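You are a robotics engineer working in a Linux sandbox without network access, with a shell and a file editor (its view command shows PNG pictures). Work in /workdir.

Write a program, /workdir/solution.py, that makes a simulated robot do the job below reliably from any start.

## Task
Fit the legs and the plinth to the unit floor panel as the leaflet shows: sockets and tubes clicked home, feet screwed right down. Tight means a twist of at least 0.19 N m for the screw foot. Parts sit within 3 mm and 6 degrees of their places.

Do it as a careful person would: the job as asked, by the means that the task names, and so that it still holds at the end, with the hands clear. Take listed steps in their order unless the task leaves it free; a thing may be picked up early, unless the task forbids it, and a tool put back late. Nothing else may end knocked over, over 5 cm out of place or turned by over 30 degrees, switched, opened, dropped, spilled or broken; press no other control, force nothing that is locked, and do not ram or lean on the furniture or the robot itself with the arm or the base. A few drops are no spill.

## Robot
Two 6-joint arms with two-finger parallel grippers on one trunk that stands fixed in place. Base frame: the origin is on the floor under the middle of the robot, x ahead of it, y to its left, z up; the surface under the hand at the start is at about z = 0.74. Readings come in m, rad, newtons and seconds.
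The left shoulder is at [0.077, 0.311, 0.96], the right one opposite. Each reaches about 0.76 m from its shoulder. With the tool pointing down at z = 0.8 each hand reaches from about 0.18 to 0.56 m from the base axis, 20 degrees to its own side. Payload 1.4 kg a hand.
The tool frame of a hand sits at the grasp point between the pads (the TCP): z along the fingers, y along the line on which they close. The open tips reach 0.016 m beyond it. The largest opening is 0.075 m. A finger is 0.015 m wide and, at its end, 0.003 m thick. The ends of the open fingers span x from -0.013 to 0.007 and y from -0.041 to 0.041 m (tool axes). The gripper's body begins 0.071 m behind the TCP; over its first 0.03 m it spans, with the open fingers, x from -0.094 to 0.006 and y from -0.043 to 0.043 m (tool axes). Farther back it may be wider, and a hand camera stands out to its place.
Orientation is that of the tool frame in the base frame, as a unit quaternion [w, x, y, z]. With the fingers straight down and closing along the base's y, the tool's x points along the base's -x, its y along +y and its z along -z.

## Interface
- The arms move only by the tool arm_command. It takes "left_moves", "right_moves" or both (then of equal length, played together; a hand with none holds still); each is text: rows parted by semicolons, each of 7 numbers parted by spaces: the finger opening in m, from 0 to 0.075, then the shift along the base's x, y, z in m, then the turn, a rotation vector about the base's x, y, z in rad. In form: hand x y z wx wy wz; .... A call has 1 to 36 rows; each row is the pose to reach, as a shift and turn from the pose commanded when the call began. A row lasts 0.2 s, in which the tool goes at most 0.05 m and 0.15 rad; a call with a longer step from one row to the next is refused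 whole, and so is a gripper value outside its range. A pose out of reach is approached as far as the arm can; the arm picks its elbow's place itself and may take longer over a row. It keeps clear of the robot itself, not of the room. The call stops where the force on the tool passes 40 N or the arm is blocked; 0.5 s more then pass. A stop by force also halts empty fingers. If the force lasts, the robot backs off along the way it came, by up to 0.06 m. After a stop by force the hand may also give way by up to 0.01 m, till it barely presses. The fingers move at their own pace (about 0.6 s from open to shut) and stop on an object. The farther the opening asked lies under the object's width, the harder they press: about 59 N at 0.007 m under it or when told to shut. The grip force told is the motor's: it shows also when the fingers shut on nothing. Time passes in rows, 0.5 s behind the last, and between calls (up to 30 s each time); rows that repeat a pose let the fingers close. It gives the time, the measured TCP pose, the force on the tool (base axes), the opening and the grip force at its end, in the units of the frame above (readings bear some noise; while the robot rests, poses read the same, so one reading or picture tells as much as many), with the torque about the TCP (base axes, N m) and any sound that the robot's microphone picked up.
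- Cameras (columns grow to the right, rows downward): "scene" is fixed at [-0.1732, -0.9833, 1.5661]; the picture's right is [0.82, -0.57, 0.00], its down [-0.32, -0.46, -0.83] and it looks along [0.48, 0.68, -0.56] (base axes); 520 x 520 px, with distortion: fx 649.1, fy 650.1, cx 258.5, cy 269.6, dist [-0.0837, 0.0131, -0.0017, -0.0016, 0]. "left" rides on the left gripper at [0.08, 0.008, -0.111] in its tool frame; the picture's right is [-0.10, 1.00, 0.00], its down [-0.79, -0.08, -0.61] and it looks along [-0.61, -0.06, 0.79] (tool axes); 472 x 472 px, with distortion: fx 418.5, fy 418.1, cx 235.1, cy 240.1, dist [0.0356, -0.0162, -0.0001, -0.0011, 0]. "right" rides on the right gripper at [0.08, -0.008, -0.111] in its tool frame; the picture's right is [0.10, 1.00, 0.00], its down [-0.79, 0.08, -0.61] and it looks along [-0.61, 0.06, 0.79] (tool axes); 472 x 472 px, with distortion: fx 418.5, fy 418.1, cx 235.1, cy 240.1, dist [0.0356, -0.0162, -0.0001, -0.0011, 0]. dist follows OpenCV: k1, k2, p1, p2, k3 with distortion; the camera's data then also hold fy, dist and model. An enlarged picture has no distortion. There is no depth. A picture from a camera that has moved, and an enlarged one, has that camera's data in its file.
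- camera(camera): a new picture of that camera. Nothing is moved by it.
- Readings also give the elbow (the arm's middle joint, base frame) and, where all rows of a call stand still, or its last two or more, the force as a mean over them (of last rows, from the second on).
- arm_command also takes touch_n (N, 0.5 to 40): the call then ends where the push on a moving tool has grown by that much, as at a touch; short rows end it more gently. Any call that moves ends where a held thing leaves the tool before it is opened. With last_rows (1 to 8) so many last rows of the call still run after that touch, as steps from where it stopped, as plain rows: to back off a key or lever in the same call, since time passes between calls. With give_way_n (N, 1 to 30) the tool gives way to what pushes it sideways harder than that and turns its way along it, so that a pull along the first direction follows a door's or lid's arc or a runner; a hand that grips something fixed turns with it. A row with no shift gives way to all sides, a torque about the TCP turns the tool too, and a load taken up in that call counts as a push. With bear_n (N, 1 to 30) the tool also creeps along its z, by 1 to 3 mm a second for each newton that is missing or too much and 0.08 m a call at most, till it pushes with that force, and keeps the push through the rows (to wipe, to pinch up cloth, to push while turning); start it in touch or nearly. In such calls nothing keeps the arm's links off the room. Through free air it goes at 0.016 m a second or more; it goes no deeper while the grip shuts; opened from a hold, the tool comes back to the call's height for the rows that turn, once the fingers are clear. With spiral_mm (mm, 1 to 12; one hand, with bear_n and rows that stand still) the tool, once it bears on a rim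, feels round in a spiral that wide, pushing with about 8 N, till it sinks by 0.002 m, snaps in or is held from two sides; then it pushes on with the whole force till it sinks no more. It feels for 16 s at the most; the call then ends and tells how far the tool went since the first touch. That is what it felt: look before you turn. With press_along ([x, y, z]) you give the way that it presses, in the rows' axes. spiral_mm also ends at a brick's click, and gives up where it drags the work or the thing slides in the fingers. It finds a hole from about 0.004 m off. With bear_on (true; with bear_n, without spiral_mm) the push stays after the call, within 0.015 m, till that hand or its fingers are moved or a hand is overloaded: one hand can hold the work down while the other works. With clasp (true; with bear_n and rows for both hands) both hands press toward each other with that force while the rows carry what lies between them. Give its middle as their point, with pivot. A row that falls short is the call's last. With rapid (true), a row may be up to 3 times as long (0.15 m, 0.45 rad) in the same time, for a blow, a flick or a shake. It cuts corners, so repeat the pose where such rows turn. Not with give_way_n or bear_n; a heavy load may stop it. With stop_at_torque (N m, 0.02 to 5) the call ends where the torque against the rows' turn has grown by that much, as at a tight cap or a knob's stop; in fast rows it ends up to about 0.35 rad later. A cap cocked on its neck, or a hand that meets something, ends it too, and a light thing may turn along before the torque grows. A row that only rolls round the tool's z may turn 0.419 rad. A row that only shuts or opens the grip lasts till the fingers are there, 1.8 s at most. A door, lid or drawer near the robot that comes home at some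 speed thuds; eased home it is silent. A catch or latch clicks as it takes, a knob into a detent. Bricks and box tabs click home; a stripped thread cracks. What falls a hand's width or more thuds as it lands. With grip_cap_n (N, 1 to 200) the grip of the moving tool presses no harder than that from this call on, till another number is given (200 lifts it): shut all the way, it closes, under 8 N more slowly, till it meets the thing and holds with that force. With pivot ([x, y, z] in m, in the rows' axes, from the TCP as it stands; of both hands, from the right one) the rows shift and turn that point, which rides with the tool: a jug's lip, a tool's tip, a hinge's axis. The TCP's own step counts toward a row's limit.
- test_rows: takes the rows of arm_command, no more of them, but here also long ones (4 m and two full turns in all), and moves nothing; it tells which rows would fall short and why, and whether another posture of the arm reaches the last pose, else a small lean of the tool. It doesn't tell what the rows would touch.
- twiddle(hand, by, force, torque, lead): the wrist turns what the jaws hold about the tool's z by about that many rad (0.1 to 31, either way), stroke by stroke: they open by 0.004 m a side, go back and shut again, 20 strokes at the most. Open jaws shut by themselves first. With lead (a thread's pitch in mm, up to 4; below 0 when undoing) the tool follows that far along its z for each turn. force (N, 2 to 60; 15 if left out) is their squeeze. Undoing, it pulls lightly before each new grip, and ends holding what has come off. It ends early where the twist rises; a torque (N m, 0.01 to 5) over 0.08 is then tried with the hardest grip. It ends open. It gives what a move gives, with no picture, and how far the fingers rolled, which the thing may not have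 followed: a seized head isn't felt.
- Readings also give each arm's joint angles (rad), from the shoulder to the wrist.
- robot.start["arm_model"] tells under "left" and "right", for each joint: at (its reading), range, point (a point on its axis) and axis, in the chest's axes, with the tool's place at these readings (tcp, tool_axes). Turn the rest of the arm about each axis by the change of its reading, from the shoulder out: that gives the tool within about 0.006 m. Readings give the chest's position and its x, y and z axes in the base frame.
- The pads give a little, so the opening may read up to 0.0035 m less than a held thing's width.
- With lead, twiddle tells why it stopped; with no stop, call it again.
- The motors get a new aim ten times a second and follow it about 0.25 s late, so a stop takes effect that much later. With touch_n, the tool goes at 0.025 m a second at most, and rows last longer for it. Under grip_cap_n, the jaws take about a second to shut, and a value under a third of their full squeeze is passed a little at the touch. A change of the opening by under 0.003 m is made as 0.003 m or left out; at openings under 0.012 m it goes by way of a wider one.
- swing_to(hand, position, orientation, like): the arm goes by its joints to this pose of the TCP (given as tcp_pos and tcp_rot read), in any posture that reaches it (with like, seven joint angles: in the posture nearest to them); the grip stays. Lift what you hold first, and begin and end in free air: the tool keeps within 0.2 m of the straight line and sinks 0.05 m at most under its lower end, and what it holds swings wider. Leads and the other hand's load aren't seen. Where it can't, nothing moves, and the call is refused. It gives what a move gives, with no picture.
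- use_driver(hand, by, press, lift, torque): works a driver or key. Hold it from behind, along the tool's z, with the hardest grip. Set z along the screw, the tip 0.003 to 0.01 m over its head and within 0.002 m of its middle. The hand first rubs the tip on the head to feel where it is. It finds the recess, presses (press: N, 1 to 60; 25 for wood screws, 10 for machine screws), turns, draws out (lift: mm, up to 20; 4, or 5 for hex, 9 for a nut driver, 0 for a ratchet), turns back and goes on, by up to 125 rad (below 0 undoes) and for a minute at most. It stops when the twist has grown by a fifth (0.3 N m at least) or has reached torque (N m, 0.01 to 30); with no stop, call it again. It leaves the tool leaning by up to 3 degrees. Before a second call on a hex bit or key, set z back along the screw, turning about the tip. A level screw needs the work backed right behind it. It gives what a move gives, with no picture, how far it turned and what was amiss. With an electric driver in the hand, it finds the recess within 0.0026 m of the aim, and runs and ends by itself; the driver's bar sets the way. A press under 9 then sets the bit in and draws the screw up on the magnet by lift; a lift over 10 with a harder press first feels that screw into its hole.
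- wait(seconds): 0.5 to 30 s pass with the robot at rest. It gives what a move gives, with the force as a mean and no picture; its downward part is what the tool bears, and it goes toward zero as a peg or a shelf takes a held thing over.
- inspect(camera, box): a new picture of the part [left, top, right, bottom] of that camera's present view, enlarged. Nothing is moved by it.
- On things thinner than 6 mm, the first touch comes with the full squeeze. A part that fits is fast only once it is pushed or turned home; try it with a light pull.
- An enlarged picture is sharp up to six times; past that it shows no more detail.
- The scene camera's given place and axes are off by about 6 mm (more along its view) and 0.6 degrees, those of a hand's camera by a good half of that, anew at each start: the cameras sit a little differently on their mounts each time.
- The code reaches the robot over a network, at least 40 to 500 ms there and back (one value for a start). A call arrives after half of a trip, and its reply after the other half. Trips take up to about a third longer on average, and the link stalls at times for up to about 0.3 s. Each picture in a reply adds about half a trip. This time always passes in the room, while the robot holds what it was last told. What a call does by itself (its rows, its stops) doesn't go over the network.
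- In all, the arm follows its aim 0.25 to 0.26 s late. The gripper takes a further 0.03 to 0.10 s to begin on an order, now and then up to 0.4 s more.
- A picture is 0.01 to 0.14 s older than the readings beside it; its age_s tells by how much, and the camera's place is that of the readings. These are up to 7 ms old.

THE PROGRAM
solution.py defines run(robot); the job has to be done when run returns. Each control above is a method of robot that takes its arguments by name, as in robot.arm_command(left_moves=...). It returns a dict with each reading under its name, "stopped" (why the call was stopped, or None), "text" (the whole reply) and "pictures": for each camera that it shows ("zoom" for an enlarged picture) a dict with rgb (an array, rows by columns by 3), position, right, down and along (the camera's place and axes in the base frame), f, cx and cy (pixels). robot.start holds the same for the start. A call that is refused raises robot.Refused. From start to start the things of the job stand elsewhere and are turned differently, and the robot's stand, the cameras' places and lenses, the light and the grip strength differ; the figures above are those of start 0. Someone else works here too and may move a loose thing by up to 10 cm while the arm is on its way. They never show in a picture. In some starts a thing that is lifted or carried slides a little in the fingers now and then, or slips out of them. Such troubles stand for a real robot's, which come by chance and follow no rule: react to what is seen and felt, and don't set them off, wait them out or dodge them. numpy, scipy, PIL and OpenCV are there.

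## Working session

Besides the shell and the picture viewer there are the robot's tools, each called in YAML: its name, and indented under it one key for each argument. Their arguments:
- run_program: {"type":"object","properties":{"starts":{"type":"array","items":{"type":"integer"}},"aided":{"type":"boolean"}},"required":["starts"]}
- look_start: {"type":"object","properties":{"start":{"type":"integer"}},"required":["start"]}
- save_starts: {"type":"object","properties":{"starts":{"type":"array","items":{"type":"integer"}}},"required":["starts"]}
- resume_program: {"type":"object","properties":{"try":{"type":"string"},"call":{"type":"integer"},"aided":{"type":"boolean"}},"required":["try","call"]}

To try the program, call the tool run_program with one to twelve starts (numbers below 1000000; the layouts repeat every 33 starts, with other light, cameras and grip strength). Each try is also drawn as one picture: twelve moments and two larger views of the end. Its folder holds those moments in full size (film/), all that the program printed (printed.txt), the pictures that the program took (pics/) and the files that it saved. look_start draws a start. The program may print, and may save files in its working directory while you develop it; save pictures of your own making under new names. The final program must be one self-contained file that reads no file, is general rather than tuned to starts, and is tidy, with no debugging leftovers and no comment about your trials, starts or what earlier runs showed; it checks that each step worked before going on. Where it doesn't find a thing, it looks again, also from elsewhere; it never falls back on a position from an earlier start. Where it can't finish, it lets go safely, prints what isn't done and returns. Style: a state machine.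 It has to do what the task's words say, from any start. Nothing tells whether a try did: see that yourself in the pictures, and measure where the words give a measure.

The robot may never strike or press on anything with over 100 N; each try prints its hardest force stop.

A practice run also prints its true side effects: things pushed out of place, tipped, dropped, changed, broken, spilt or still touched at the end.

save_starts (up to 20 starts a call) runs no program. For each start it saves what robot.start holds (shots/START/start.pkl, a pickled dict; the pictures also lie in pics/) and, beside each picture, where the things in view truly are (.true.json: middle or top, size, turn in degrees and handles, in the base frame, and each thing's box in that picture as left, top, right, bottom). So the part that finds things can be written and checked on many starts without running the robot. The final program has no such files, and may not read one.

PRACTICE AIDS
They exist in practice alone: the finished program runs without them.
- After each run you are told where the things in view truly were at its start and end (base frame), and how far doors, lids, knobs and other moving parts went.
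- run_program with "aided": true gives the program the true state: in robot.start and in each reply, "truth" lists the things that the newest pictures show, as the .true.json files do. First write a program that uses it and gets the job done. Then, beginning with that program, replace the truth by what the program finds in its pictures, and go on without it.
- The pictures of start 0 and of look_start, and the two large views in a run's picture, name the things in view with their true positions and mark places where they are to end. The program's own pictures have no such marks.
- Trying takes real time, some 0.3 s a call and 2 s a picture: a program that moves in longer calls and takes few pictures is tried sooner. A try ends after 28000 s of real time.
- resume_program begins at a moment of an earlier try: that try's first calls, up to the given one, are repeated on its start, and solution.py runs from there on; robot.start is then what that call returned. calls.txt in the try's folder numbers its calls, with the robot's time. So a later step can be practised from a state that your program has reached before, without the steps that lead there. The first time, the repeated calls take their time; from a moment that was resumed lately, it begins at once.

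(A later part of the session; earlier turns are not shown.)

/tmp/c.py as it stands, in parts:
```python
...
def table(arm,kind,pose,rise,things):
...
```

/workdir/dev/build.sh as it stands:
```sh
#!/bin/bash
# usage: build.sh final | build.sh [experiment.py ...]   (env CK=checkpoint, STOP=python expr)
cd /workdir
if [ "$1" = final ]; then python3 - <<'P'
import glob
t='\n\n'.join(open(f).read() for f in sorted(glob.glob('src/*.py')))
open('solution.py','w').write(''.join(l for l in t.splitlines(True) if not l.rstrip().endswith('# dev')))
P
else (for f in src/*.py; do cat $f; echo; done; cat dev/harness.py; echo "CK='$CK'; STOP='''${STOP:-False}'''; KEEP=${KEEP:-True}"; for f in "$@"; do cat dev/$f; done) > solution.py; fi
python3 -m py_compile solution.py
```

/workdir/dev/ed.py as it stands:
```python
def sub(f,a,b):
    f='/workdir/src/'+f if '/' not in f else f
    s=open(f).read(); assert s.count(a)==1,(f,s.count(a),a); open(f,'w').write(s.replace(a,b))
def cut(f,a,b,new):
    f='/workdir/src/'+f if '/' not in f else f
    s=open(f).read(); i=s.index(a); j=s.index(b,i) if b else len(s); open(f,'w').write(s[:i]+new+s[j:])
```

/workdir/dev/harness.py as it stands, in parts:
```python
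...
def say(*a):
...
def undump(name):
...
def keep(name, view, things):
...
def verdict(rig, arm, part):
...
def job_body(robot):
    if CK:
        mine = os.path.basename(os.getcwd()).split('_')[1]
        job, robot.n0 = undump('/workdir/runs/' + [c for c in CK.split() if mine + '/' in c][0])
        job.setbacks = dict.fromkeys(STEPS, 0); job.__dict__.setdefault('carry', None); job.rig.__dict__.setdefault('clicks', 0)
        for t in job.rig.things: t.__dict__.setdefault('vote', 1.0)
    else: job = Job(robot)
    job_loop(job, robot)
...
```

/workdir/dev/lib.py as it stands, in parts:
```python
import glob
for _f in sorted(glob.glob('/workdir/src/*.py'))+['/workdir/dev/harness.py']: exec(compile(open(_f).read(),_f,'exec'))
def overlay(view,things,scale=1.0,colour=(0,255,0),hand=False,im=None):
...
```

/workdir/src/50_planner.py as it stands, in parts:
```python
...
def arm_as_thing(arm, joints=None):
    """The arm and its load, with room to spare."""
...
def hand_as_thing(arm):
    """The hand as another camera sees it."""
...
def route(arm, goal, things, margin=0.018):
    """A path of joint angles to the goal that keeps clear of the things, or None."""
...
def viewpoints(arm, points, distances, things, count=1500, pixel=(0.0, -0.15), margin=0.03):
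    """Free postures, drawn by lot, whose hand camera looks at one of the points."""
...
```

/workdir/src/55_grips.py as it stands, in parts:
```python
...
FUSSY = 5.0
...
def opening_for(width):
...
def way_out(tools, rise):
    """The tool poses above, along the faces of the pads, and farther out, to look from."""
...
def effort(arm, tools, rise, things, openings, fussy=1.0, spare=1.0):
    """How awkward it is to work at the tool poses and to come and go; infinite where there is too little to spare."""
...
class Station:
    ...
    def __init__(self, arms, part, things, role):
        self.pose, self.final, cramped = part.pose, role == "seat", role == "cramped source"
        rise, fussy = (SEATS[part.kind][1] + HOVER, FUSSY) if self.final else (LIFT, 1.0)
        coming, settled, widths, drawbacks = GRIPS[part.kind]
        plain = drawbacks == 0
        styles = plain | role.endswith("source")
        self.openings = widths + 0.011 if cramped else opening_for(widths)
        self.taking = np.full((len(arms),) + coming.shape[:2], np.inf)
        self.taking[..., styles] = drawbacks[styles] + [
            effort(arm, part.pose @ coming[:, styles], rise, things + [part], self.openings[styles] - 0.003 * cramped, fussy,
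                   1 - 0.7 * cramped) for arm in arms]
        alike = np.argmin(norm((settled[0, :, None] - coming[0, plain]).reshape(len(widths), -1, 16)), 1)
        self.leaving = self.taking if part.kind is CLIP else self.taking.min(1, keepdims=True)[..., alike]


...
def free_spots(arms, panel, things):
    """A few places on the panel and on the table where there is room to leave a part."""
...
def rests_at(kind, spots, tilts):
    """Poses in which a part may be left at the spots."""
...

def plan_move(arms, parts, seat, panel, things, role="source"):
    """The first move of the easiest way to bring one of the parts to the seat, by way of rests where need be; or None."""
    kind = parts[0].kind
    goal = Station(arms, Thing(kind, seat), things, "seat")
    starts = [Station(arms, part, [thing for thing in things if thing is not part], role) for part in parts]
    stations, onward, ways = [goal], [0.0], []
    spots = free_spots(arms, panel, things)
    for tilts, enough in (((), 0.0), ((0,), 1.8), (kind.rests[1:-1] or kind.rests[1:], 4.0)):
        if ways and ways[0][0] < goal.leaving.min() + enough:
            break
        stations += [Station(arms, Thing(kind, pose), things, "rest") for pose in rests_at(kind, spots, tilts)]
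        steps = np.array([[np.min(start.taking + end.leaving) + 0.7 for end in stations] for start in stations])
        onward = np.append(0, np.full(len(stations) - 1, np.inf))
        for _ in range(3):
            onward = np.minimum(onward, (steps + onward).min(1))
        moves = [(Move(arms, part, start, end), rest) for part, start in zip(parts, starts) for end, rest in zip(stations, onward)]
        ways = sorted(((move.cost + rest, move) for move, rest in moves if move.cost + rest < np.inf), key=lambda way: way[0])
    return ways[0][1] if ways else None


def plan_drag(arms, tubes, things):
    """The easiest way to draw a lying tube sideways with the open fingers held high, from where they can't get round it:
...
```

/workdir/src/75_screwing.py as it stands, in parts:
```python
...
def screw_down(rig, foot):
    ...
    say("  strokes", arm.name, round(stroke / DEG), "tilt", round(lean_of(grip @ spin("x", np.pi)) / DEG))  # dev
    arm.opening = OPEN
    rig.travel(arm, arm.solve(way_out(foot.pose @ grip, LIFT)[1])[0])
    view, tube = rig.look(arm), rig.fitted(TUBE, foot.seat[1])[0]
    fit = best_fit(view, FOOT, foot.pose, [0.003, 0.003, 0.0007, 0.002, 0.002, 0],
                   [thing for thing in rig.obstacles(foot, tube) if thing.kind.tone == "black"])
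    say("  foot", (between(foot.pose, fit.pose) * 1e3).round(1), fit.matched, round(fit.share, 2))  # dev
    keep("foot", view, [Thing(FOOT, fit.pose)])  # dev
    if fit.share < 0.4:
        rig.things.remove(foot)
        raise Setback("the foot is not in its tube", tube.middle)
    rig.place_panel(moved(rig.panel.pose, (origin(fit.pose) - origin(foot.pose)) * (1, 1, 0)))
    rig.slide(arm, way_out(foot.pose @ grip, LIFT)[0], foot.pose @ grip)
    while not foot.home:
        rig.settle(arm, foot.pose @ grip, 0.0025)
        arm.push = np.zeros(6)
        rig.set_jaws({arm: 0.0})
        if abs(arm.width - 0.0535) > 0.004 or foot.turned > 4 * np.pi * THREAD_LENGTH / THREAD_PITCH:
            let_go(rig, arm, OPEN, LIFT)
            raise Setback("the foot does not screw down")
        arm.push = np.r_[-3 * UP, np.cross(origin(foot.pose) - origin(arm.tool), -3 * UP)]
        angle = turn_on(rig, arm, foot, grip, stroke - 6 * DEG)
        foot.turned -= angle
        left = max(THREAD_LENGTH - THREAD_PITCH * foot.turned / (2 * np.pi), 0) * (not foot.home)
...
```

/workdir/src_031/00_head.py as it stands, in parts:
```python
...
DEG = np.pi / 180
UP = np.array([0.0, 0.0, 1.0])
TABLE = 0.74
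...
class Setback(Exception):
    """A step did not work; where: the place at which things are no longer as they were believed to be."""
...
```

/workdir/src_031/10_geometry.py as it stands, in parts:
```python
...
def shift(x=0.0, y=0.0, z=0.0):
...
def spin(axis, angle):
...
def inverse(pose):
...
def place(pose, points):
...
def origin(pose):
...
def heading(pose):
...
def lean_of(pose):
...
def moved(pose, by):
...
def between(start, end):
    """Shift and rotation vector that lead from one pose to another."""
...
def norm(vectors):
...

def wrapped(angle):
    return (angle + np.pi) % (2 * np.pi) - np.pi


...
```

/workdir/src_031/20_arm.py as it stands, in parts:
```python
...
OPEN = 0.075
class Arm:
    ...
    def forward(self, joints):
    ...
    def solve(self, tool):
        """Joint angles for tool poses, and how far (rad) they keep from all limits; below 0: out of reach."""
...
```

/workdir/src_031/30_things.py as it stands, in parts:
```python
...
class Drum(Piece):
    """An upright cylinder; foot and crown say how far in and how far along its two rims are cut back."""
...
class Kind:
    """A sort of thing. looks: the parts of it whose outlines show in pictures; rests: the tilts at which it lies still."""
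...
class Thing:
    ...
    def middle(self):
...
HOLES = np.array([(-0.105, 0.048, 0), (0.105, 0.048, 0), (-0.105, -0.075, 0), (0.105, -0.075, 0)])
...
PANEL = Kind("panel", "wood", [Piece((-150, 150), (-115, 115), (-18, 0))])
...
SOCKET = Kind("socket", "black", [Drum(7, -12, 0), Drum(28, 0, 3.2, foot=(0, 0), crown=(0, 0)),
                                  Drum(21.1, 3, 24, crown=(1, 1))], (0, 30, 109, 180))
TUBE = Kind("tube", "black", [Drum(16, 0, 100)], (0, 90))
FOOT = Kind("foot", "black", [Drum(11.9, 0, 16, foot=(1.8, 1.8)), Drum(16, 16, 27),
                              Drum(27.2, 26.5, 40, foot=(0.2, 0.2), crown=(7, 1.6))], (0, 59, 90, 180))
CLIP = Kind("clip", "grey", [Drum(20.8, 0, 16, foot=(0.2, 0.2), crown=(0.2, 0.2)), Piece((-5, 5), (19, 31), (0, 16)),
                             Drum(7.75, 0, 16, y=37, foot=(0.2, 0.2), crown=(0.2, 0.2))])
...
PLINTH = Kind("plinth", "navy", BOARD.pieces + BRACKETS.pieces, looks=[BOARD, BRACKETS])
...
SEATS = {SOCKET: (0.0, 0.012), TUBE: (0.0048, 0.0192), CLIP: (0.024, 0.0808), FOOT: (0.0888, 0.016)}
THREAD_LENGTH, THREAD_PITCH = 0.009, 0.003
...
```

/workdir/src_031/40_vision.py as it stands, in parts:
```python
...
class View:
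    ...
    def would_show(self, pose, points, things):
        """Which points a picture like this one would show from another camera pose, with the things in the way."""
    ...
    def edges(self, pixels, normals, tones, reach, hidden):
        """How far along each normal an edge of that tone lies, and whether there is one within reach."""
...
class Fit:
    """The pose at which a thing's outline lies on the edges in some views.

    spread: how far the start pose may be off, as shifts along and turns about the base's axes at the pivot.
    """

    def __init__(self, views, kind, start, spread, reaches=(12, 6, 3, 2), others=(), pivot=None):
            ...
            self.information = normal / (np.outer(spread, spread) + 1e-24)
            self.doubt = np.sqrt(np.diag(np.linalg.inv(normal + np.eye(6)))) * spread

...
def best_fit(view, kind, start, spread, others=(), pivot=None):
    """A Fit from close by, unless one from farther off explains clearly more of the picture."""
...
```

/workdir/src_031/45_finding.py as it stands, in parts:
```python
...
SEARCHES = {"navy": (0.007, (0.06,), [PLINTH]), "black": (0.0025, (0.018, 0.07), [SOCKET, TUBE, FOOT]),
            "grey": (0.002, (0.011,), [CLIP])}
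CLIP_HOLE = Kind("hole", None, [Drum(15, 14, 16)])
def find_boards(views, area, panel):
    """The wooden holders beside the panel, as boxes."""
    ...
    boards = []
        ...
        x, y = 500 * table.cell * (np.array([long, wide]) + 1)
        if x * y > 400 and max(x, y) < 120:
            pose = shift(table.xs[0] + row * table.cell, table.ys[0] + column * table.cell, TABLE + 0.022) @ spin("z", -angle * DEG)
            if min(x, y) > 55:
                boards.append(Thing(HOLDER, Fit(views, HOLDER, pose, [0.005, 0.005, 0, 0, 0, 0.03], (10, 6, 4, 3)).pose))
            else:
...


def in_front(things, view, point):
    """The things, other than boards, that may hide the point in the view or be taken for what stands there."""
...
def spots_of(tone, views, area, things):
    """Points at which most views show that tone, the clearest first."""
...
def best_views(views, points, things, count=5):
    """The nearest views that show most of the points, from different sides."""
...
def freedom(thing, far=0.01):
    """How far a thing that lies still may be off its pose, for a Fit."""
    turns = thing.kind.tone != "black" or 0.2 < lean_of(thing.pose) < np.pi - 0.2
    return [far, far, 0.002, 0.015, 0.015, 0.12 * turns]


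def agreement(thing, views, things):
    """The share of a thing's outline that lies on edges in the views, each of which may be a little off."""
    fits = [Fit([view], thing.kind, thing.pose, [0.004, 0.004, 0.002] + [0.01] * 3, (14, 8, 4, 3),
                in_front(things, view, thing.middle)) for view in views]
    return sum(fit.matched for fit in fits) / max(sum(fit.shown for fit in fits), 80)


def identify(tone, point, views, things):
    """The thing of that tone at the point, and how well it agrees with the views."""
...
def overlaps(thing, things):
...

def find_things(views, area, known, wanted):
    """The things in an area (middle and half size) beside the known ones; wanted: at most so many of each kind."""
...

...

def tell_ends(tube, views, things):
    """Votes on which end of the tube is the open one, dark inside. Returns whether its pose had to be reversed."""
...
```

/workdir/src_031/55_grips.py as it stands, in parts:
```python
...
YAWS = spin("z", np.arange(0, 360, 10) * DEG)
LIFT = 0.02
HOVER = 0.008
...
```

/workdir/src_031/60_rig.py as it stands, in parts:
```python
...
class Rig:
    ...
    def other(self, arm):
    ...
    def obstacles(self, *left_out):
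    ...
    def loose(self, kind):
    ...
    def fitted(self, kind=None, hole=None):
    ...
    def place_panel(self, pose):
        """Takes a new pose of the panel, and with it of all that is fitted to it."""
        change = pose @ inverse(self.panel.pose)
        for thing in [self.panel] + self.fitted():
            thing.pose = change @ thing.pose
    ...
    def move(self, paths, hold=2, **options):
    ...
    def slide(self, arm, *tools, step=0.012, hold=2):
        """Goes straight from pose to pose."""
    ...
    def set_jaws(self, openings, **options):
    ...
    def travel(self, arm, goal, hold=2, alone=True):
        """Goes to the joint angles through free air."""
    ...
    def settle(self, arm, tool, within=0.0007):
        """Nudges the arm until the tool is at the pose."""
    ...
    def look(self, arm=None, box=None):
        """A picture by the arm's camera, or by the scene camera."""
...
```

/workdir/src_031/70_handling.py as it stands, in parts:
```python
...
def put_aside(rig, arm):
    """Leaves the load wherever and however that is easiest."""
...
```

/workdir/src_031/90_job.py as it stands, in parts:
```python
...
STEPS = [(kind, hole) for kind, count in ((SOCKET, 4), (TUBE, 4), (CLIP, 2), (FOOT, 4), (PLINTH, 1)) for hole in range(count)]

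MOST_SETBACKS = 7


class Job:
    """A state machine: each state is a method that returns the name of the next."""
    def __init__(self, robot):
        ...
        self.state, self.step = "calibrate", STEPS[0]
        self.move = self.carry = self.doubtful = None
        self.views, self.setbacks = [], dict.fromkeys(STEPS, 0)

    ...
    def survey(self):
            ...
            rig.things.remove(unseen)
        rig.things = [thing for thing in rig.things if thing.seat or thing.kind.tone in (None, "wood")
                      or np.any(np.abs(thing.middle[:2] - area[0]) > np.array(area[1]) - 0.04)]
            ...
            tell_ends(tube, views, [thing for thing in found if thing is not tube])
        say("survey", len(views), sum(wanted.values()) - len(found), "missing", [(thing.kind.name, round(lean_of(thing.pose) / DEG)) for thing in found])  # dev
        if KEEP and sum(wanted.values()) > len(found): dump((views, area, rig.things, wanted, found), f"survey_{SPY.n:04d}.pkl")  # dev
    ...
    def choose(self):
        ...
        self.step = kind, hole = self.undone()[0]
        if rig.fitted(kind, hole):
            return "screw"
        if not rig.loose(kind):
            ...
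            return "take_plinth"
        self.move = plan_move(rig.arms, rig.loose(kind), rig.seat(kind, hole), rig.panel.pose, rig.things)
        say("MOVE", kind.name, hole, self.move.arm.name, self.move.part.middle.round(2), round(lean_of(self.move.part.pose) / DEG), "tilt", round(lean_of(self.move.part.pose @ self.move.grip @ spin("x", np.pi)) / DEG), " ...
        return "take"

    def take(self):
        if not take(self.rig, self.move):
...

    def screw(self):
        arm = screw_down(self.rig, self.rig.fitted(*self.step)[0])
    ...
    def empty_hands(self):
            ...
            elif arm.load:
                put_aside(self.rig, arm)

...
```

```bash
cd /workdir; python3 - <<'P'
exec(open('dev/ed.py').read())
sub('40_vision.py','''            self.doubt = np.sqrt(np.diag(np.linalg.inv(normal + np.eye(6)))) * spread''','''            self.doubt = (np.linalg.inv(normal + np.eye(6)) * np.outer(spread, spread))[:3, :3]''')
sub('40_vision.py','''turns about the base's axes at the pivot.
''','''turns about the base's axes at the pivot.
    share: how much of the outline in sight lies on edges. doubt: the covariance of the pivot's place.
''')
sub('45_finding.py','return [far, far, 0.002, 0.015, 0.015, 0.12 * turns]','return [far, far, far / 5, 0.015, 0.015, 0.12 * turns]')
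sub('10_geometry.py','def wrapped(','''def unit(vectors):
    return vectors / (norm(vectors)[..., None] + 1e-12)


def wrapped(''')
sub('60_rig.py','''        change = pose @ inverse(self.panel.pose)
''','''        change = shift(*origin(pose)[:2], self.panel.pose[2, 3]) @ spin("z", heading(pose)) @ inverse(self.panel.pose)
''')
open('src/70_handling.py','w').write('''# ---------------------------------------------------------------- taking and leaving a part

def relocate(rig, view, part, least=0.45):
    """Takes the part's pose from a close view."""
    others = in_front(rig.obstacles(part), view, part.middle)
    fit = best_fit(view, part.kind, part.pose, freedom(part, 0.004), others)
    if part.kind is CLIP:
        turned = [Fit([view], CLIP, fit.pose @ spin("z", turn * DEG), freedom(part, 0.004), (10, 6, 3, 2), others)
                  for turn in range(20, 360, 20)]
        fit = max([fit] + turned, key=lambda other: other.matched + 6 * (other is fit))
    say("  relocate", part.kind.name, (between(part.pose, fit.pose) * 1e3).round(0), fit.matched, round(fit.share, 2))  # dev
    keep("relocate", view, [Thing(part.kind, fit.pose)])  # dev
    if fit.share < (least if part.kind.tone == "black" else 0.3):
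        raise Setback(f"the {part.kind.name} is not where it was", part.middle)
    part.pose = fit.pose


def sight_load(rig, arm, *other_holds):
    """Takes a picture, and from it how the load sits in the fingers."""
    view, load = rig.look(arm), arm.load
    others = [thing for thing in rig.things if thing.kind.tone == load.kind.tone]
    fit = max((best_fit(view, load.kind, view.tool @ hold, [0.002] * 3 + [0.02] * 3, others, origin(view.tool))
               for hold in (load.pose,) + other_holds), key=lambda fit: fit.matched)
    say("  in hand", (between(view.tool @ load.pose, fit.pose) * 1e3).round(1), fit.matched, round(fit.share, 2))  # dev
    keep("hand", view, [Thing(load.kind, fit.pose)])  # dev
    if fit.share > 0.3:
        load.pose = inverse(view.tool) @ fit.pose
    return view


def reach_for(rig, arm, tool):
    """Lowers the open hand to the pose, where it may brush something."""
    above = way_out(tool, LIFT)[0]
    for _ in range(3):
        rig.slide(arm, above)
        rig.settle(arm, above, 0.003)
        arm.push = np.zeros(6)
        rig.slide(arm, tool, step=0.007)
        rig.settle(arm, tool, 0.002)
        say("  reach", (between(tool, arm.tool) * 1e3).round(1))  # dev
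        if norm(origin(tool) - origin(arm.tool)) < 0.0045:
            return
        rig.slide(arm, way_out(arm.tool, LIFT)[0], hold=0)
        arm.push = None
    raise Setback(f"something is in the {arm.name} hand's way", origin(tool))


def take(rig, move):
    """Picks the part up. Returns False, with the part left alone, if a close look calls for another plan."""
    arm, part = move.arm, move.part
    arm.opening = move.opening
    rig.travel(arm, arm.solve(way_out(part.pose @ move.grip, LIFT)[1])[0])
    view, planned = rig.look(arm), part.pose
    relocate(rig, view, part)
    change, tool = between(planned, part.pose), part.pose @ move.grip
    if (part.kind is TUBE and tell_ends(part, [view], rig.obstacles(part)) or norm(change[:3]) > 0.008
            or norm(change[3:]) > 12 * DEG or arm.solve(tool)[1] < 0.005):
        return False
    reach_for(rig, arm, tool)
    rig.set_jaws({arm: 0.0})
    say("  shut", round(arm.width, 4), (between(tool, arm.tool) * 1e3).round(1), arm.force)  # dev
    if not move.width - 0.006 < arm.width < move.width + 0.004:
        let_go(rig, arm, move.opening, LIFT)
        raise Setback(f"the {part.kind.name} was missed", part.middle)
    aside = inverse(arm.tool) @ tool
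    aside[1, 3] = 0.0
    rig.things.remove(part)
    arm.load, arm.held_width, part.pose = part, arm.width, aside @ inverse(move.hold)
    risen = moved(arm.tool, (LIFT + 0.005) * UP)
    rig.slide(arm, risen, hold=0)
    arm.push = None
    rig.slide(arm, way_out(risen, 0)[1])
    sight_load(rig, arm, *[aside @ inverse(move.grip)] * (not np.allclose(move.grip, move.hold)))
    return True


def drag(rig, arm, start, end):
    """Draws a thing along between the open fingers."""
    arm.opening = DRAG_OPENING
    rig.travel(arm, arm.solve(way_out(start, LIFT)[1])[0])
    reach_for(rig, arm, start)
    rig.slide(arm, end, step=0.003)
    let_go(rig, arm, DRAG_OPENING, LIFT)


def let_go(rig, arm, opening, rise):
    """Opens the fingers and draws the hand clear."""
    arm.load = None
    rig.set_jaws({arm: opening})
    risen, out = way_out(arm.tool, rise)
    rig.slide(arm, risen, hold=0)
    arm.push = None
    rig.slide(arm, out)


def best_tool(rig, arm, poses, rise, fussy):
    """The easiest tool pose that puts the load at one of the poses, turned about its axis if it is round; or None."""
    turns = YAWS[:1] if arm.load.kind is CLIP else spin("z", np.arange(0, 360, 5) * DEG)
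    tools = (np.reshape(poses, (-1, 1, 4, 4)) @ turns @ inverse(arm.load.pose)).reshape(-1, 4, 4)
    costs = effort(arm, tools, rise, rig.things, opening_for(arm.held_width), fussy, 0.2)
    return tools[np.argmin(costs)] if np.isfinite(costs).any() else None


def set_down(rig, arm, rest=None):
    """Leaves the load at a pose in which it rests; or else wherever and however that is easiest."""
    part = arm.load
    tool = None if rest is None else best_tool(rig, arm, rest, LIFT, 1.0)
    if tool is None:
        tool = best_tool(rig, arm, rests_at(part.kind, free_spots(rig.arms, rig.panel.pose, rig.things), part.kind.rests), LIFT, 1.0)
    if tool is None:
        raise Setback(f"no place for the {part.kind.name}")
    rest = tool @ part.pose
    rig.travel(arm, arm.solve(way_out(tool, LIFT)[1])[0])
    sight_load(rig, arm)
    tool = rest @ inverse(part.pose)
    rig.slide(arm, moved(tool, LIFT * UP), moved(tool, 0.01 * UP))
    arm.push = np.zeros(6)
    rig.slide(arm, moved(tool, -0.004 * UP), step=0.004)
    say("  down", (between(tool, arm.tool) * 1e3).round(1), arm.force)  # dev
    part.pose = moved(rest, (origin(arm.tool @ part.pose) - origin(rest)) * (1, 1, 0))
    rig.things.append(part)
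    let_go(rig, arm, opening_for(arm.held_width), LIFT)
''')
open('src/72_fitting.py','w').write('''# ---------------------------------------------------------------- seating a part

CUP = Kind("socket in the panel", "black", SOCKET.pieces[1:])
POST = Kind("socket with its tube", "black", CUP.pieces + [Drum(16, 20, 104.8)])


class Search:
    """Where to try for a hole, given the places at which a pin did not go in."""

    def __init__(self, spread, capture=0.0016):
        self.places = np.stack(np.meshgrid(*[np.arange(-26, 27) * 0.0005] * 2, indexing="ij"), -1)
        self.spared = np.ones(self.places.shape[:2])
        self.spread, self.capture = spread, capture

    def best(self, expected=(0, 0)):
        odds = self.spared * (np.exp(-0.5 * (norm(self.places - expected) / self.spread) ** 2) + 0.01)
        return self.places.reshape(-1, 2)[np.argmax(cv2.GaussianBlur(odds, (0, 0), 2))]

    def missed(self, at):
        self.spared *= 1 - 0.8 * np.exp(-(norm(self.places - at) / self.capture) ** 4)


class Fitting:
    """Brings a hand's load into its seat, while the other hand's camera watches from the side.

    mouth: where the holding arm's readings have the load's tip as it enters the seat. doubt: the covariance of that.
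    """

    def __init__(self, rig, arm, hole, tool):
        self.rig, self.arm, self.hole, self.part, self.watcher = rig, arm, hole, arm.load, None
        self.kind, self.depth = arm.load.kind, SEATS[arm.load.kind][1]
        self.end = shift(z=self.kind.corners[:, 2].min())
        self.turn = inverse(rig.seat(self.kind, hole)) @ tool @ self.part.pose
        self.mouth, self.doubt = self.modelled_mouth(), np.diag([0.005, 0.005, 0.002]) ** 2

    def modelled_mouth(self):
        return origin(self.rig.seat(self.kind, self.hole) @ self.end) + self.depth * UP

    @property
    def tip(self):
        return origin(self.arm.tool @ self.part.pose @ self.end)

    @property
    def sunk(self):
        return self.mouth[2] - self.tip[2]

    def tool_at(self, height, spot=None):
        """The tool pose with the load upright and its tip so high over the mouth, or over another spot."""
        pose = self.rig.seat(self.kind, self.hole) @ self.turn
        pose[:3, 3] = np.append(self.mouth[:2] if spot is None else spot, self.mouth[2] + height)
        return pose @ inverse(self.part.pose @ self.end)

    def believe(self, mouth, doubt):
        """Weighs a new measure of the mouth against the ones before; one that is far off counts less."""
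        news = mouth - self.mouth
        doubt = doubt * max(1.0, news @ np.linalg.solve(self.doubt + doubt, news) / 8)
        gain = self.doubt @ np.linalg.inv(self.doubt + doubt)
        self.mouth, self.doubt = self.mouth + gain @ news, self.doubt - gain @ self.doubt + np.eye(3) * 0.0003 ** 2

    def sight(self, view, aloft=False):
        """Measures the way from the load's tip to the mouth in a view. Returns whether the seat showed."""
        rig, arm, tip = self.rig, self.arm, self.tip
        load = Thing(self.kind, arm.tool @ self.part.pose)
        around = [hand_as_thing(arm)] * (view.arm is not arm) + rig.loose(self.kind) + [
            part for part in rig.fitted() if part.seat[1] != self.hole or part.kind is CLIP]
        base, leeway = rig.panel, [0.003, 0.003, 0.002, 0.002, 0.002, 0.008]
        if aloft or self.kind is SOCKET:
            seat = best_fit(view, PANEL, base.pose, leeway, around + rig.fitted() + [load], self.modelled_mouth())
            say("  panel", view.arm.name, (between(base.pose, seat.pose) * 1e3).round(1), seat.matched, round(seat.share, 2))  # dev
        if self.kind is not SOCKET:
            if aloft and view.arm is not arm and seat.share > 0.5 and seat.matched > 70:
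                rig.place_panel(seat.pose)
            base = Thing(CUP if self.kind is TUBE else POST, rig.seat(SOCKET, self.hole))
            seat = best_fit(view, base.kind, base.pose, leeway[:3] + [0.003, 0.003, 0], around + [load], self.modelled_mouth())
        held = best_fit(view, self.kind, load.pose, [0.003] * 3 + [0.015] * 3, around + [base] * (base is not rig.panel), tip)
        seen_tip, seen_mouth = origin(held.pose @ self.end), place(seat.pose @ inverse(base.pose), self.modelled_mouth()[None])[0]
        before = self.mouth  # dev
        shows = seat.share > 0.4 and seat.matched > 20
        if shows and held.share > 0.3:
            ray = unit(tip - origin(view.pose))
            self.believe(tip + seen_mouth - seen_tip, seat.doubt + held.doubt + np.eye(3) * 0.0004 ** 2 + np.outer(ray, ray) * 0.005 ** 2)
            if aloft and view.arm is not arm:
                self.part.pose = inverse(arm.tool) @ moved(held.pose, tip - seen_tip)
        say("  sight", view.arm.name, "seat", seat.matched, round(seat.share, 2), "held", held.matched, round(held.share, 2), (between(load.pose, held.pose)[3:] / DEG).round(1), "meas", ((tip + seen_mouth - seen_tip - before) * 1e3).round(1), "upd", ((self.mouth - before) * 1e3).round(1), "sd", (np.sqrt(np.diag(self.doubt)) * 1e3).round(1))  # dev
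        keep("sight", view, [Thing(base.kind, seat.pose), Thing(self.kind, held.pose)])  # dev
        if self.kind is SOCKET and aloft and view.arm is not arm and seat.share > 0.5 and seat.matched > 70:
            rig.place_panel(seat.pose)
        return shows

    def post_watcher(self):
        """Takes the other hand to where it sees tip and mouth across the holder's line of sight, and is not in the way."""
        rig, arm, watcher = self.rig, self.arm, self.rig.other(self.arm)
        tools = np.array([arm.tool, self.tool_at(-self.depth), way_out(self.tool_at(HOVER), 0)[1]])
        things = rig.things + [arm_as_thing(arm, joints) for joints in arm.solve(tools)[0]]
        postures = viewpoints(watcher, self.mouth, (0.22, 0.48), things, 5000, margin=0.012)
        cameras = watcher.forward(postures) @ watcher.mount
        sights = self.mouth - origin(cameras)
        merits = (norm(np.cross(unit(sights), unit(self.mouth - origin(arm.tool @ arm.mount)))) - 1.5 * norm(sights)
                  - 2 * (unit(sights)[:, 2] + 0.6) ** 2)
        rings = place(YAWS[::4], np.array([(0.016, 0, 0), (0.028, 0, 0.012), (0.02, 0, -0.015)])).reshape(-1, 3)
        points = np.vstack([self.mouth + rings, self.tip + rings, place(rig.panel.pose, 1.4 * HOLES)])
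        solid = [hand_as_thing(arm)] + [thing for thing in rig.things if thing.kind in (TUBE, FOOT, PLINTH)
                                        and thing not in rig.fitted(hole=self.hole)]
        best = sorted(np.argsort(-merits)[:60], key=lambda k: -merits[k]
                      - 2 * rig.latest[watcher.name].would_show(cameras[k], points, solid).mean())
        for joints in postures[best[:3]]:
            if route(watcher, joints, rig.things + [arm_as_thing(arm)]) is not None:
                rig.travel(watcher, joints, alone=False)
                self.watcher = watcher
                return

    def approach(self):
        """Holds the load over its seat, and looks at both."""
        rig, arm = self.rig, self.arm
        hovers, room = arm.solve(np.array([self.tool_at(height) for height in (0.024, 0.018, 0.012)]))
        rig.travel(arm, hovers[np.argmax(np.minimum(room, 0.02))])
        self.post_watcher()
        views = [sight_load(rig, arm)] + ([rig.look(self.watcher)] if self.watcher else [])
        if not any([self.sight(view, aloft=True) for view in views[::-1]]):
            raise Setback("the panel is not where it was")

    def feel_in(self):
        """Dabs the load on the rim, and slides it there toward the hole, until it sinks in."""
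        rig, arm, start, search, drift = self.rig, self.arm, self.mouth[:2], Search(0.0015), np.zeros(2)
        for _ in range(8):
            wish = start + search.best(self.mouth[:2] - start)
            aim = wish - drift
            rig.slide(arm, self.tool_at(HOVER, aim), step=0.01)
            arm.push = np.zeros(6)
            for slid in range(4):
                rig.slide(arm, self.tool_at(-0.008 - 0.001 * slid, aim), step=0.004)
                if self.watcher and (self.sunk < 0.0065 or self.kind is FOOT):
                    self.sight(rig.look(self.watcher))
                say("  peck" if not slid else "  slide", "aim", ((aim - self.mouth[:2]) * 1e3).round(1), "at", ((self.tip - self.mouth)[:2] * 1e3).round(1), "sunk", round(self.sunk * 1e3, 1), arm.force)  # dev
                if self.sunk > 0.0045:
                    return
                if self.sunk < 0.0018:
                    self.believe(self.tip, np.diag([1.0, 1.0, 0.001]) ** 2)
                    search.missed(self.tip[:2] - start)
                drift = drift + 0.3 * (self.tip[:2] - wish) * (not slid)
                wish = start + search.best(self.mouth[:2] - start)
                aim = aim + wish - self.tip[:2] + 0.0015 * unit(wish - self.tip[:2])
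            rig.slide(arm, self.tool_at(HOVER, self.tip[:2]), step=0.005)
            arm.push = None
        raise Setback(f"the {self.kind.name} did not go in")

    def press(self, tool, force):
        """Pushes the load straight down."""
        arm = self.arm
        arm.push = np.r_[-force * UP, np.cross(origin(tool @ self.part.pose) - origin(tool), -force * UP)]
        self.rig.move({arm: arm.solve(tool)[0]})
        say("  press", force, "sunk", round(self.sunk * 1e3, 1), "lean", round(lean_of(arm.tool @ arm.load.pose) / DEG, 1), arm.force)  # dev

    def send_home(self):
        """Lowers the load, presses it until it clicks if it is one that does, and lets go; a foot is left on its thread."""
        rig, arm, part, clicks, spot = self.rig, self.arm, self.part, self.rig.clicks, self.tip[:2]
        short = THREAD_LENGTH * (self.kind is FOOT)
        if self.kind in (CLIP, FOOT):
            rig.slide(arm, self.tool_at(short - self.depth - 0.004, spot), step=0.008)
            say("  lowered", round((self.sunk - self.depth + short) * 1e3, 1), arm.force)  # dev
            seated = self.sunk > 0.93 * (self.depth - short) - 0.002
        else:
            tool = self.tool_at(-self.depth, spot)
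            rig.slide(arm, tool, step=0.005)
            for force in (10, 16, 21, 25, 29, 33):
                if rig.clicks == clicks:
                    self.press(tool, force)
            self.press(tool, 0)
            seated = rig.clicks > clicks
        if not seated:
            rig.slide(arm, self.tool_at(HOVER, spot), step=0.008)
            raise Setback(f"the {self.kind.name} did not go home")
        seat = rig.seat(self.kind, self.hole)
        part.pose = moved(seat @ spin("z", heading(inverse(seat) @ arm.tool @ part.pose)), short * UP)
        part.seat, part.home = (self.kind, self.hole), self.kind is not FOOT
        rig.things.append(part)
        let_go(rig, arm, opening_for(arm.held_width), LIFT if self.kind is FOOT else self.depth + HOVER)
        verdict(rig, arm, part)  # dev
''')
P
```

```text
(no output)
```

```bash
cd /workdir; python3 - <<'P'
exec(open('dev/ed.py').read())
cut('72_fitting.py','    def sight(self','    def post_watcher','''    def sight(self, view, aloft=False):
        """Measures the way from the load's tip to the mouth in a view. Returns whether the seat showed.

        While the load is aloft, the watcher's view also tells where the panel lies and how the load leans.
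        """
        rig, arm, tip, aside = self.rig, self.arm, self.tip, view.arm is not self.arm
        load, leeway = Thing(self.kind, arm.tool @ self.part.pose), [0.003, 0.003, 0.002, 0.002, 0.002, 0.008]
        around = [hand_as_thing(arm)] * aside + rig.loose(self.kind) + [
            part for part in rig.fitted() if part.seat[1] != self.hole or part.kind is CLIP]
        if aloft and aside:
            panel = best_fit(view, PANEL, rig.panel.pose, leeway, around + rig.fitted() + [load], self.modelled_mouth())
            say("  panel", (between(rig.panel.pose, panel.pose) * 1e3).round(1), panel.matched, round(panel.share, 2))  # dev
            if panel.share > 0.5 and panel.matched > 70:
                rig.place_panel(panel.pose)
        base, mouth = rig.panel, self.modelled_mouth()
        if self.kind is not SOCKET:
            base = Thing(CUP if self.kind is TUBE else POST, rig.seat(SOCKET, self.hole))
        seat = best_fit(view, base.kind, base.pose, leeway, around + [load], mouth)
        held = best_fit(view, self.kind, load.pose, [0.003] * 3 + [0.015] * 3, around + [base] * (base is not rig.panel), tip)
        seen_tip, seen_mouth = origin(held.pose @ self.end), place(seat.pose @ inverse(base.pose), mouth[None])[0]
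        before = self.mouth  # dev
        shows = seat.share > 0.4 and seat.matched > 20
        if shows and held.share > 0.3:
            ray = unit(tip - origin(view.pose))
            self.believe(tip + seen_mouth - seen_tip,
                         seat.doubt + held.doubt + np.eye(3) * 0.0004 ** 2 + np.outer(ray, ray) * 0.005 ** 2)
            if aloft and aside:
                self.part.pose = inverse(arm.tool) @ moved(held.pose, tip - seen_tip)
        say("  sight", "side" if aside else "own ", "seat", seat.matched, round(seat.share, 2), "held", held.matched, round(held.share, 2), (between(load.pose, held.pose)[3:] / DEG).round(1), "meas", ((tip + seen_mouth - seen_tip - before) * 1e3).round(1), "upd", ((self.mouth - before) * 1e3).round(1), "sd", (np.sqrt(np.diag(self.doubt)) * 1e3).round(1))  # dev
        keep("side" if aside else "own", view, [Thing(base.kind, seat.pose), Thing(self.kind, held.pose)])  # dev
        return shows

''')
sub('75_screwing.py','''    if fit.share < 0.4:
        rig.things.remove(foot)
        raise Setback("the foot is not in its tube", tube.middle)
    rig.place_panel(moved(rig.panel.pose, (origin(fit.pose) - origin(foot.pose)) * (1, 1, 0)))
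    rig.slide(arm, way_out(foot.pose @ grip, LIFT)[0], foot.pose @ grip)
    while not foot.home:
        rig.settle(arm, foot.pose @ grip, 0.0025)
        arm.push = np.zeros(6)
        rig.set_jaws({arm: 0.0})
        if abs(arm.width - 0.0535) > 0.004 or foot.turned > 4 * np.pi * THREAD_LENGTH / THREAD_PITCH:
            let_go(rig, arm, OPEN, LIFT)
''','''    if fit.share > 0.45:
        rig.place_panel(moved(rig.panel.pose, origin(fit.pose) - origin(foot.pose)))
    reach_for(rig, arm, foot.pose @ grip)
    while not foot.home:
        rig.settle(arm, foot.pose @ grip, 0.0025)
        arm.push = np.zeros(6)
        rig.set_jaws({arm: 0.0})
        if arm.width < 0.02:
            rig.things.remove(foot)
            let_go(rig, arm, OPEN, LIFT)
            raise Setback("the foot is not in its tube", tube.middle)
        if abs(arm.width - 0.0535) > 0.004 or foot.turned > 4 * np.pi * THREAD_LENGTH / THREAD_PITCH:
            let_go(rig, arm, OPEN, LIFT)
''')
sub('45_finding.py','''def agreement(thing, views, things):
    """The share of a thing's outline that lies on edges in the views, each of which may be a little off."""
''','''def agreement(thing, views, things, unseen=0.0):
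    """The share of a thing's outline that lies on edges in the views, each of which may be a little off.

    unseen: the share that is presumed where the views show next to nothing of it.
    """
''')
sub('45_finding.py','''    return sum(fit.matched for fit in fits) / max(sum(fit.shown for fit in fits), 80)''','''    shown = sum(fit.shown for fit in fits)
    return (sum(fit.matched for fit in fits) + unseen * max(80 - shown, 0)) / max(shown, 80)''')
cut('45_finding.py','def find_things','def tell_ends','''def find_things(views, area, known, wanted, former, doubtful):
    """The things in an area (middle and half size) beside the known ones; wanted: at most so many of each kind.

    Of the former things, those that still show in their places are kept; one at the doubtful point must show clearly.
    """
    found = []

    def lacking(kind):
        return wanted[kind] > sum(thing.kind is kind for thing in found)

    def admit(quality, thing, least):
        if quality > least and lacking(thing.kind) and not overlaps(thing, known + found):
            found.append(thing)

    qualities = [agreement(thing, best_views(views, place(thing.pose, thing.kind.skin), known), known, 0.4)
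                 * (0.6 if doubtful is not None and norm(thing.middle - doubtful) < 0.04 else 1) for thing in former]
    say("  former", [(thing.kind.name, round(q, 2)) for q, thing in zip(qualities, former)])  # dev
    for quality, thing in zip(qualities, former):
        admit(quality, thing, 0.55)
    for tone, (_, _, kinds) in SEARCHES.items():
        for least in (0.75, 0.6, 0.3 if tone == "navy" else 0.42):
            for point in spots_of(tone, views, area, known + found)[:24] if any(map(lacking, kinds)) else ():
                if any(map(lacking, kinds)) and not overlaps(Thing(CLIP_HOLE, shift(*point - 0.015 * UP)), known + found):
                    admit(*identify(tone, point, views, known + found), least)
    for quality, thing in zip(qualities, former):
        admit(quality, thing, 0.22)
    return found


''')
sub('45_finding.py','''        if x * y > 400 and max(x, y) < 120:
            pose = shift(table.xs[0] + row * table.cell, table.ys[0] + column * table.cell, TABLE + 0.022) @ spin("z", -angle * DEG)
''','''        pose = shift(table.xs[0] + row * table.cell, table.ys[0] + column * table.cell, TABLE + 0.022) @ spin("z", -angle * DEG)
        if x * y > 400 and max(x, y) < 120 and pose[0, 3] < panel[0, 3] + 0.28:
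''')
cut('90_job.py','        rig.things = [thing for thing in rig.things if thing.seat or','        say("survey"','''        former = [thing for thing in rig.things if thing.kind.tone not in (None, "wood") and not thing.seat
                  and np.all(np.abs(thing.middle[:2] - area[0]) < np.array(area[1]) - 0.04)]
        rig.things = rig.obstacles(*former) + (find_boards(views, area, rig.panel.pose) if self.views else [])
        wanted = {kind: sum(step[0] is kind for step in STEPS) - sum(thing.kind is kind for thing in rig.things) for kind, _ in STEPS}
        found = find_things(views, area, rig.things, wanted, former, self.doubtful)
        for tube in (thing for thing in found if thing.kind is TUBE):
            tell_ends(tube, views, [thing for thing in found if thing is not tube])
''')
sub('90_job.py','''        if rig.fitted(kind, hole):
''','''        self.plans[self.step] += 1
        if self.plans[self.step] > MOST_PLANS:
            return "finish"
        if rig.fitted(kind, hole):
''')
sub('90_job.py','''        self.move = plan_move(rig.arms, rig.loose(kind), rig.seat(kind, hole), rig.panel.pose, rig.things)
''','''        task = (rig.arms, rig.loose(kind), rig.seat(kind, hole), rig.panel.pose, rig.things)
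        self.move = plan_move(*task, "source")
        self.dragging = None if self.move or kind is not TUBE else plan_drag(rig.arms, rig.loose(kind), rig.things)
        if self.dragging:
            return "drag"
        self.move = self.move or plan_move(*task, "cramped source")
        if not self.move:
            raise Setback(f"no {kind.name} can be brought to its seat")
''')
sub('55_grips.py','role="source"):','role):')
cut('90_job.py','    def take(self)','    def screw(self)','''    def drag(self):
        say("DRAG", self.dragging[0].name, origin(self.dragging[1]).round(3), origin(self.dragging[2]).round(3))  # dev
        drag(self.rig, *self.dragging)
        self.doubtful = origin(self.dragging[-1])
        return "survey"

    def take(self):
        if not take(self.rig, self.move):
            return "choose"
        return "insert" if self.move.final else "set_down"

    def set_down(self):
        set_down(self.rig, self.move.arm, None if self.move.final else self.move.goal)
        return "choose"

    def insert(self):
        rig, arm, (kind, hole) = self.rig, self.move.arm, self.step
        tool = best_tool(rig, arm, rig.seat(kind, hole), SEATS[kind][1] + HOVER, FUSSY)
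        if tool is None:
            return "set_down"
        say("  fitting tilt", round(lean_of(tool @ spin("x", np.pi)) / DEG))  # dev
        fitting = Fitting(rig, arm, hole, tool)
        fitting.approach()
        fitting.feel_in()
        fitting.send_home()
        return "choose"

''')
sub('90_job.py','put_aside(self.rig, arm)','set_down(self.rig, arm)')
sub('90_job.py','''

MOST_SETBACKS = 7
''','''MOST_PLANS, MOST_SETBACKS = 14, 7
''')
sub('90_job.py','''        self.move = self.carry = self.doubtful = None
        self.views, self.setbacks = [], dict.fromkeys(STEPS, 0)''','''        self.move = self.dragging = self.carry = self.doubtful = None
        self.views, self.plans, self.setbacks = [], dict.fromkeys(STEPS, 0), dict.fromkeys(STEPS, 0)''')
sub('/workdir/dev/harness.py',"job.setbacks = dict.fromkeys(STEPS, 0);","job.setbacks = dict.fromkeys(STEPS, 0); job.plans = dict.fromkeys(STEPS, 0);")
P
cat dev/t1.py; cat > dev/t4.py <<'P'
exec(open('/workdir/dev/lib.py').read())
for f in sys.argv[1:]:
    job,n=undump('/workdir/runs/'+f); rig=job.rig; job.plans=dict.fromkeys(STEPS,0); t=time.process_time()
    try: print(f,job.choose(),job.dragging and [origin(p) for p in job.dragging[1:]],round(time.process_time()-t,1))
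    except Setback as e: print(f,e)
P
python3 dev/t4.py 031_start29/ck_0361_choose.pkl 031_start1/ck_0450_choose.pkl 031_start4/ck_0996_choose.pkl 031_start6/ck_0116_choose.pkl
```

```text
exec(open('/workdir/dev/lib.py').read())
import time
for f in sys.argv[1:]:
    job,n=undump(f); rig=job.rig; kind,hole=job.undone()[0]
    print(f,kind.name,hole,origin(rig.panel.pose).round(2))
    print([(t.kind.name,t.middle[:2].round(2).tolist()) for t in rig.things if t.kind.tone and not t.seat])
    for p in rig.loose(kind):
        s=Station(rig.arms,p,rig.obstacles(p)); print(' part',p.middle.round(2),axis_of(p.pose,'z').round(2),s.taking.min((1,2)),np.isfinite(s.taking).sum())
    print(' spots',np.round(free_spots(rig.arms,rig.panel.pose,rig.things),2).tolist())
    g=Station(rig.arms,Thing(kind,rig.seat(kind,hole)),rig.things,final=True); print(' goal',g.taking.min((1,2)))
    t=time.time()
    try: m=plan_move(rig.arms,rig.loose(kind),rig.seat(kind,hole),rig.panel.pose,rig.things); print(m.cost,m.final,origin(m.goal),lean_of(m.goal)/DEG)
    except Setback as e: print(e)
    print(time.time()-t)
031_start29/ck_0361_choose.pkl drag [array([ 0.4372, -0.2833,  0.7799]), array([ 0.3998, -0.2806,  0.7799])] 20.9
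031_start1/ck_0450_choose.pkl drag [array([ 0.4985, -0.3958,  0.7771]), array([ 0.4611, -0.3986,  0.7771])] 20.0
MOVE foot 3 left [0.78 0.31 0.76] 0 tilt 57 ('rest', array([0.36, 0.29, 0.75]), 59) 6.0
031_start4/ck_0996_choose.pkl take None 16.4
MOVE socket 0 left [0.41 0.31 0.77] 0 tilt 5 final 0.2
031_start6/ck_0116_choose.pkl take None 2.3
```

```bash
cd /workdir; python3 - <<'P'
exec(open('dev/ed.py').read())
sub('55_grips.py','''        self.leaving = self.taking if part.kind is CLIP else self.taking.min(1, keepdims=True)[..., alike]
''','''        self.leaving = self.taking if part.kind is CLIP else self.taking.min(1, keepdims=True)[..., alike] + lean_of(part.pose)
''')
P
python3 dev/t4.py 031_start4/ck_0996_choose.pkl
CK='031_start29/ck_0116_choose.pkl' STOP='job.step[0] is CLIP' dev/build.sh; ls runs/031_start29 | grep ck_ | head -3
```

```text
MOVE foot 3 left [0.78 0.31 0.76] 0 tilt 57 ('rest', array([0.49, 0.04, 0.76]), 0) 6.9
031_start4/ck_0996_choose.pkl take None 16.7
ck_0075_survey.pkl
ck_0116_choose.pkl
ck_0142_choose.pkl
```

resume_program:
  try: "031_start29"
  call: 116
  aided: true

```text
start 29: the program ran to its end; ended at 1200 s after 550 calls; force stops 0; side effects: none; picture: runs/032_start29/film.png
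truly, at the start (base frame, m): unit floor panel middle [0.49, -0.05, 0.749], turned -97.0 degrees; plinth clip middle [0.496, 0.391, 0.748], turned 140.0 degrees; short navy plinth middle [0.681, -0.009, 0.805], turned -96.0 degrees; leg socket middle [0.481, 0.259, 0.768], turned -90.0 degrees; leg tube middle [0.337, 0.204, 0.756], turned 87.0 degrees; screw foot middle [0.745, 0.297, 0.76], turned 88.0 degrees; leg socket middle [0.481, -0.271, 0.768], turned -90.0 degrees; leg tube middle [0.346, -0.284, 0.756], turned 85.0 degrees; screw foot middle [0.568, -0.437, 0.76], turned -110.0 degrees; leg socket middle [0.481, 0.171, 0.768], turned -90.0 degrees; leg tube middle [0.388, 0.183, 0.79], turned -92.0 degrees; screw foot middle [0.381, 0.329, 0.76], turned -4.0 degrees; leg socket middle [0.481, -0.359, 0.768], turned -90.0 degrees; leg tube middle [0.414, -0.279, 0.756], turned -89.0 degrees; screw foot middle [0.753, -0.215, 0.76], turned 155.0 degrees; leg parts holder middle [0.525, -0.315, 0.751], turned -90.0 degrees
truly, at the end (base frame, m): unit floor panel middle [0.49, -0.05, 0.749], turned -97.0 degrees; plinth clip middle [0.496, 0.391, 0.748], turned 140.0 degrees; plinth clip middle [0.396, -0.443, 0.748], turned 73.0 degrees; short navy plinth middle [0.681, -0.009, 0.805], turned -96.0 degrees; leg socket middle [0.55, 0.049, 0.764], turned -117.0 degrees; leg tube middle [0.428, 0.063, 0.813], turned 148.0 degrees; screw foot middle [0.745, 0.297, 0.76], turned 88.0 degrees; leg socket middle [0.403, -0.145, 0.764], turned -66.0 degrees; leg tube middle [0.524, -0.16, 0.813], turned -163.0 degrees; leg socket middle [0.428, 0.063, 0.764], turned -103.0 degrees; leg tube middle [0.55, 0.049, 0.813], turned -50.0 degrees; screw foot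 middle [0.381, 0.329, 0.76], turned -4.0 degrees; leg socket middle [0.524, -0.16, 0.764], turned -57.0 degrees; leg tube middle [0.403, -0.145, 0.813], turned -159.0 degrees; screw foot middle [0.753, -0.215, 0.76], turned 155.0 degrees; leg parts holder middle [0.525, -0.316, 0.751], turned -90.0 degrees
take: something is in the right hand's way
survey: no free way for the left arm
take: something is in the right hand's way
take: a part slipped out of the right hand
take: something is in the right hand's way
```

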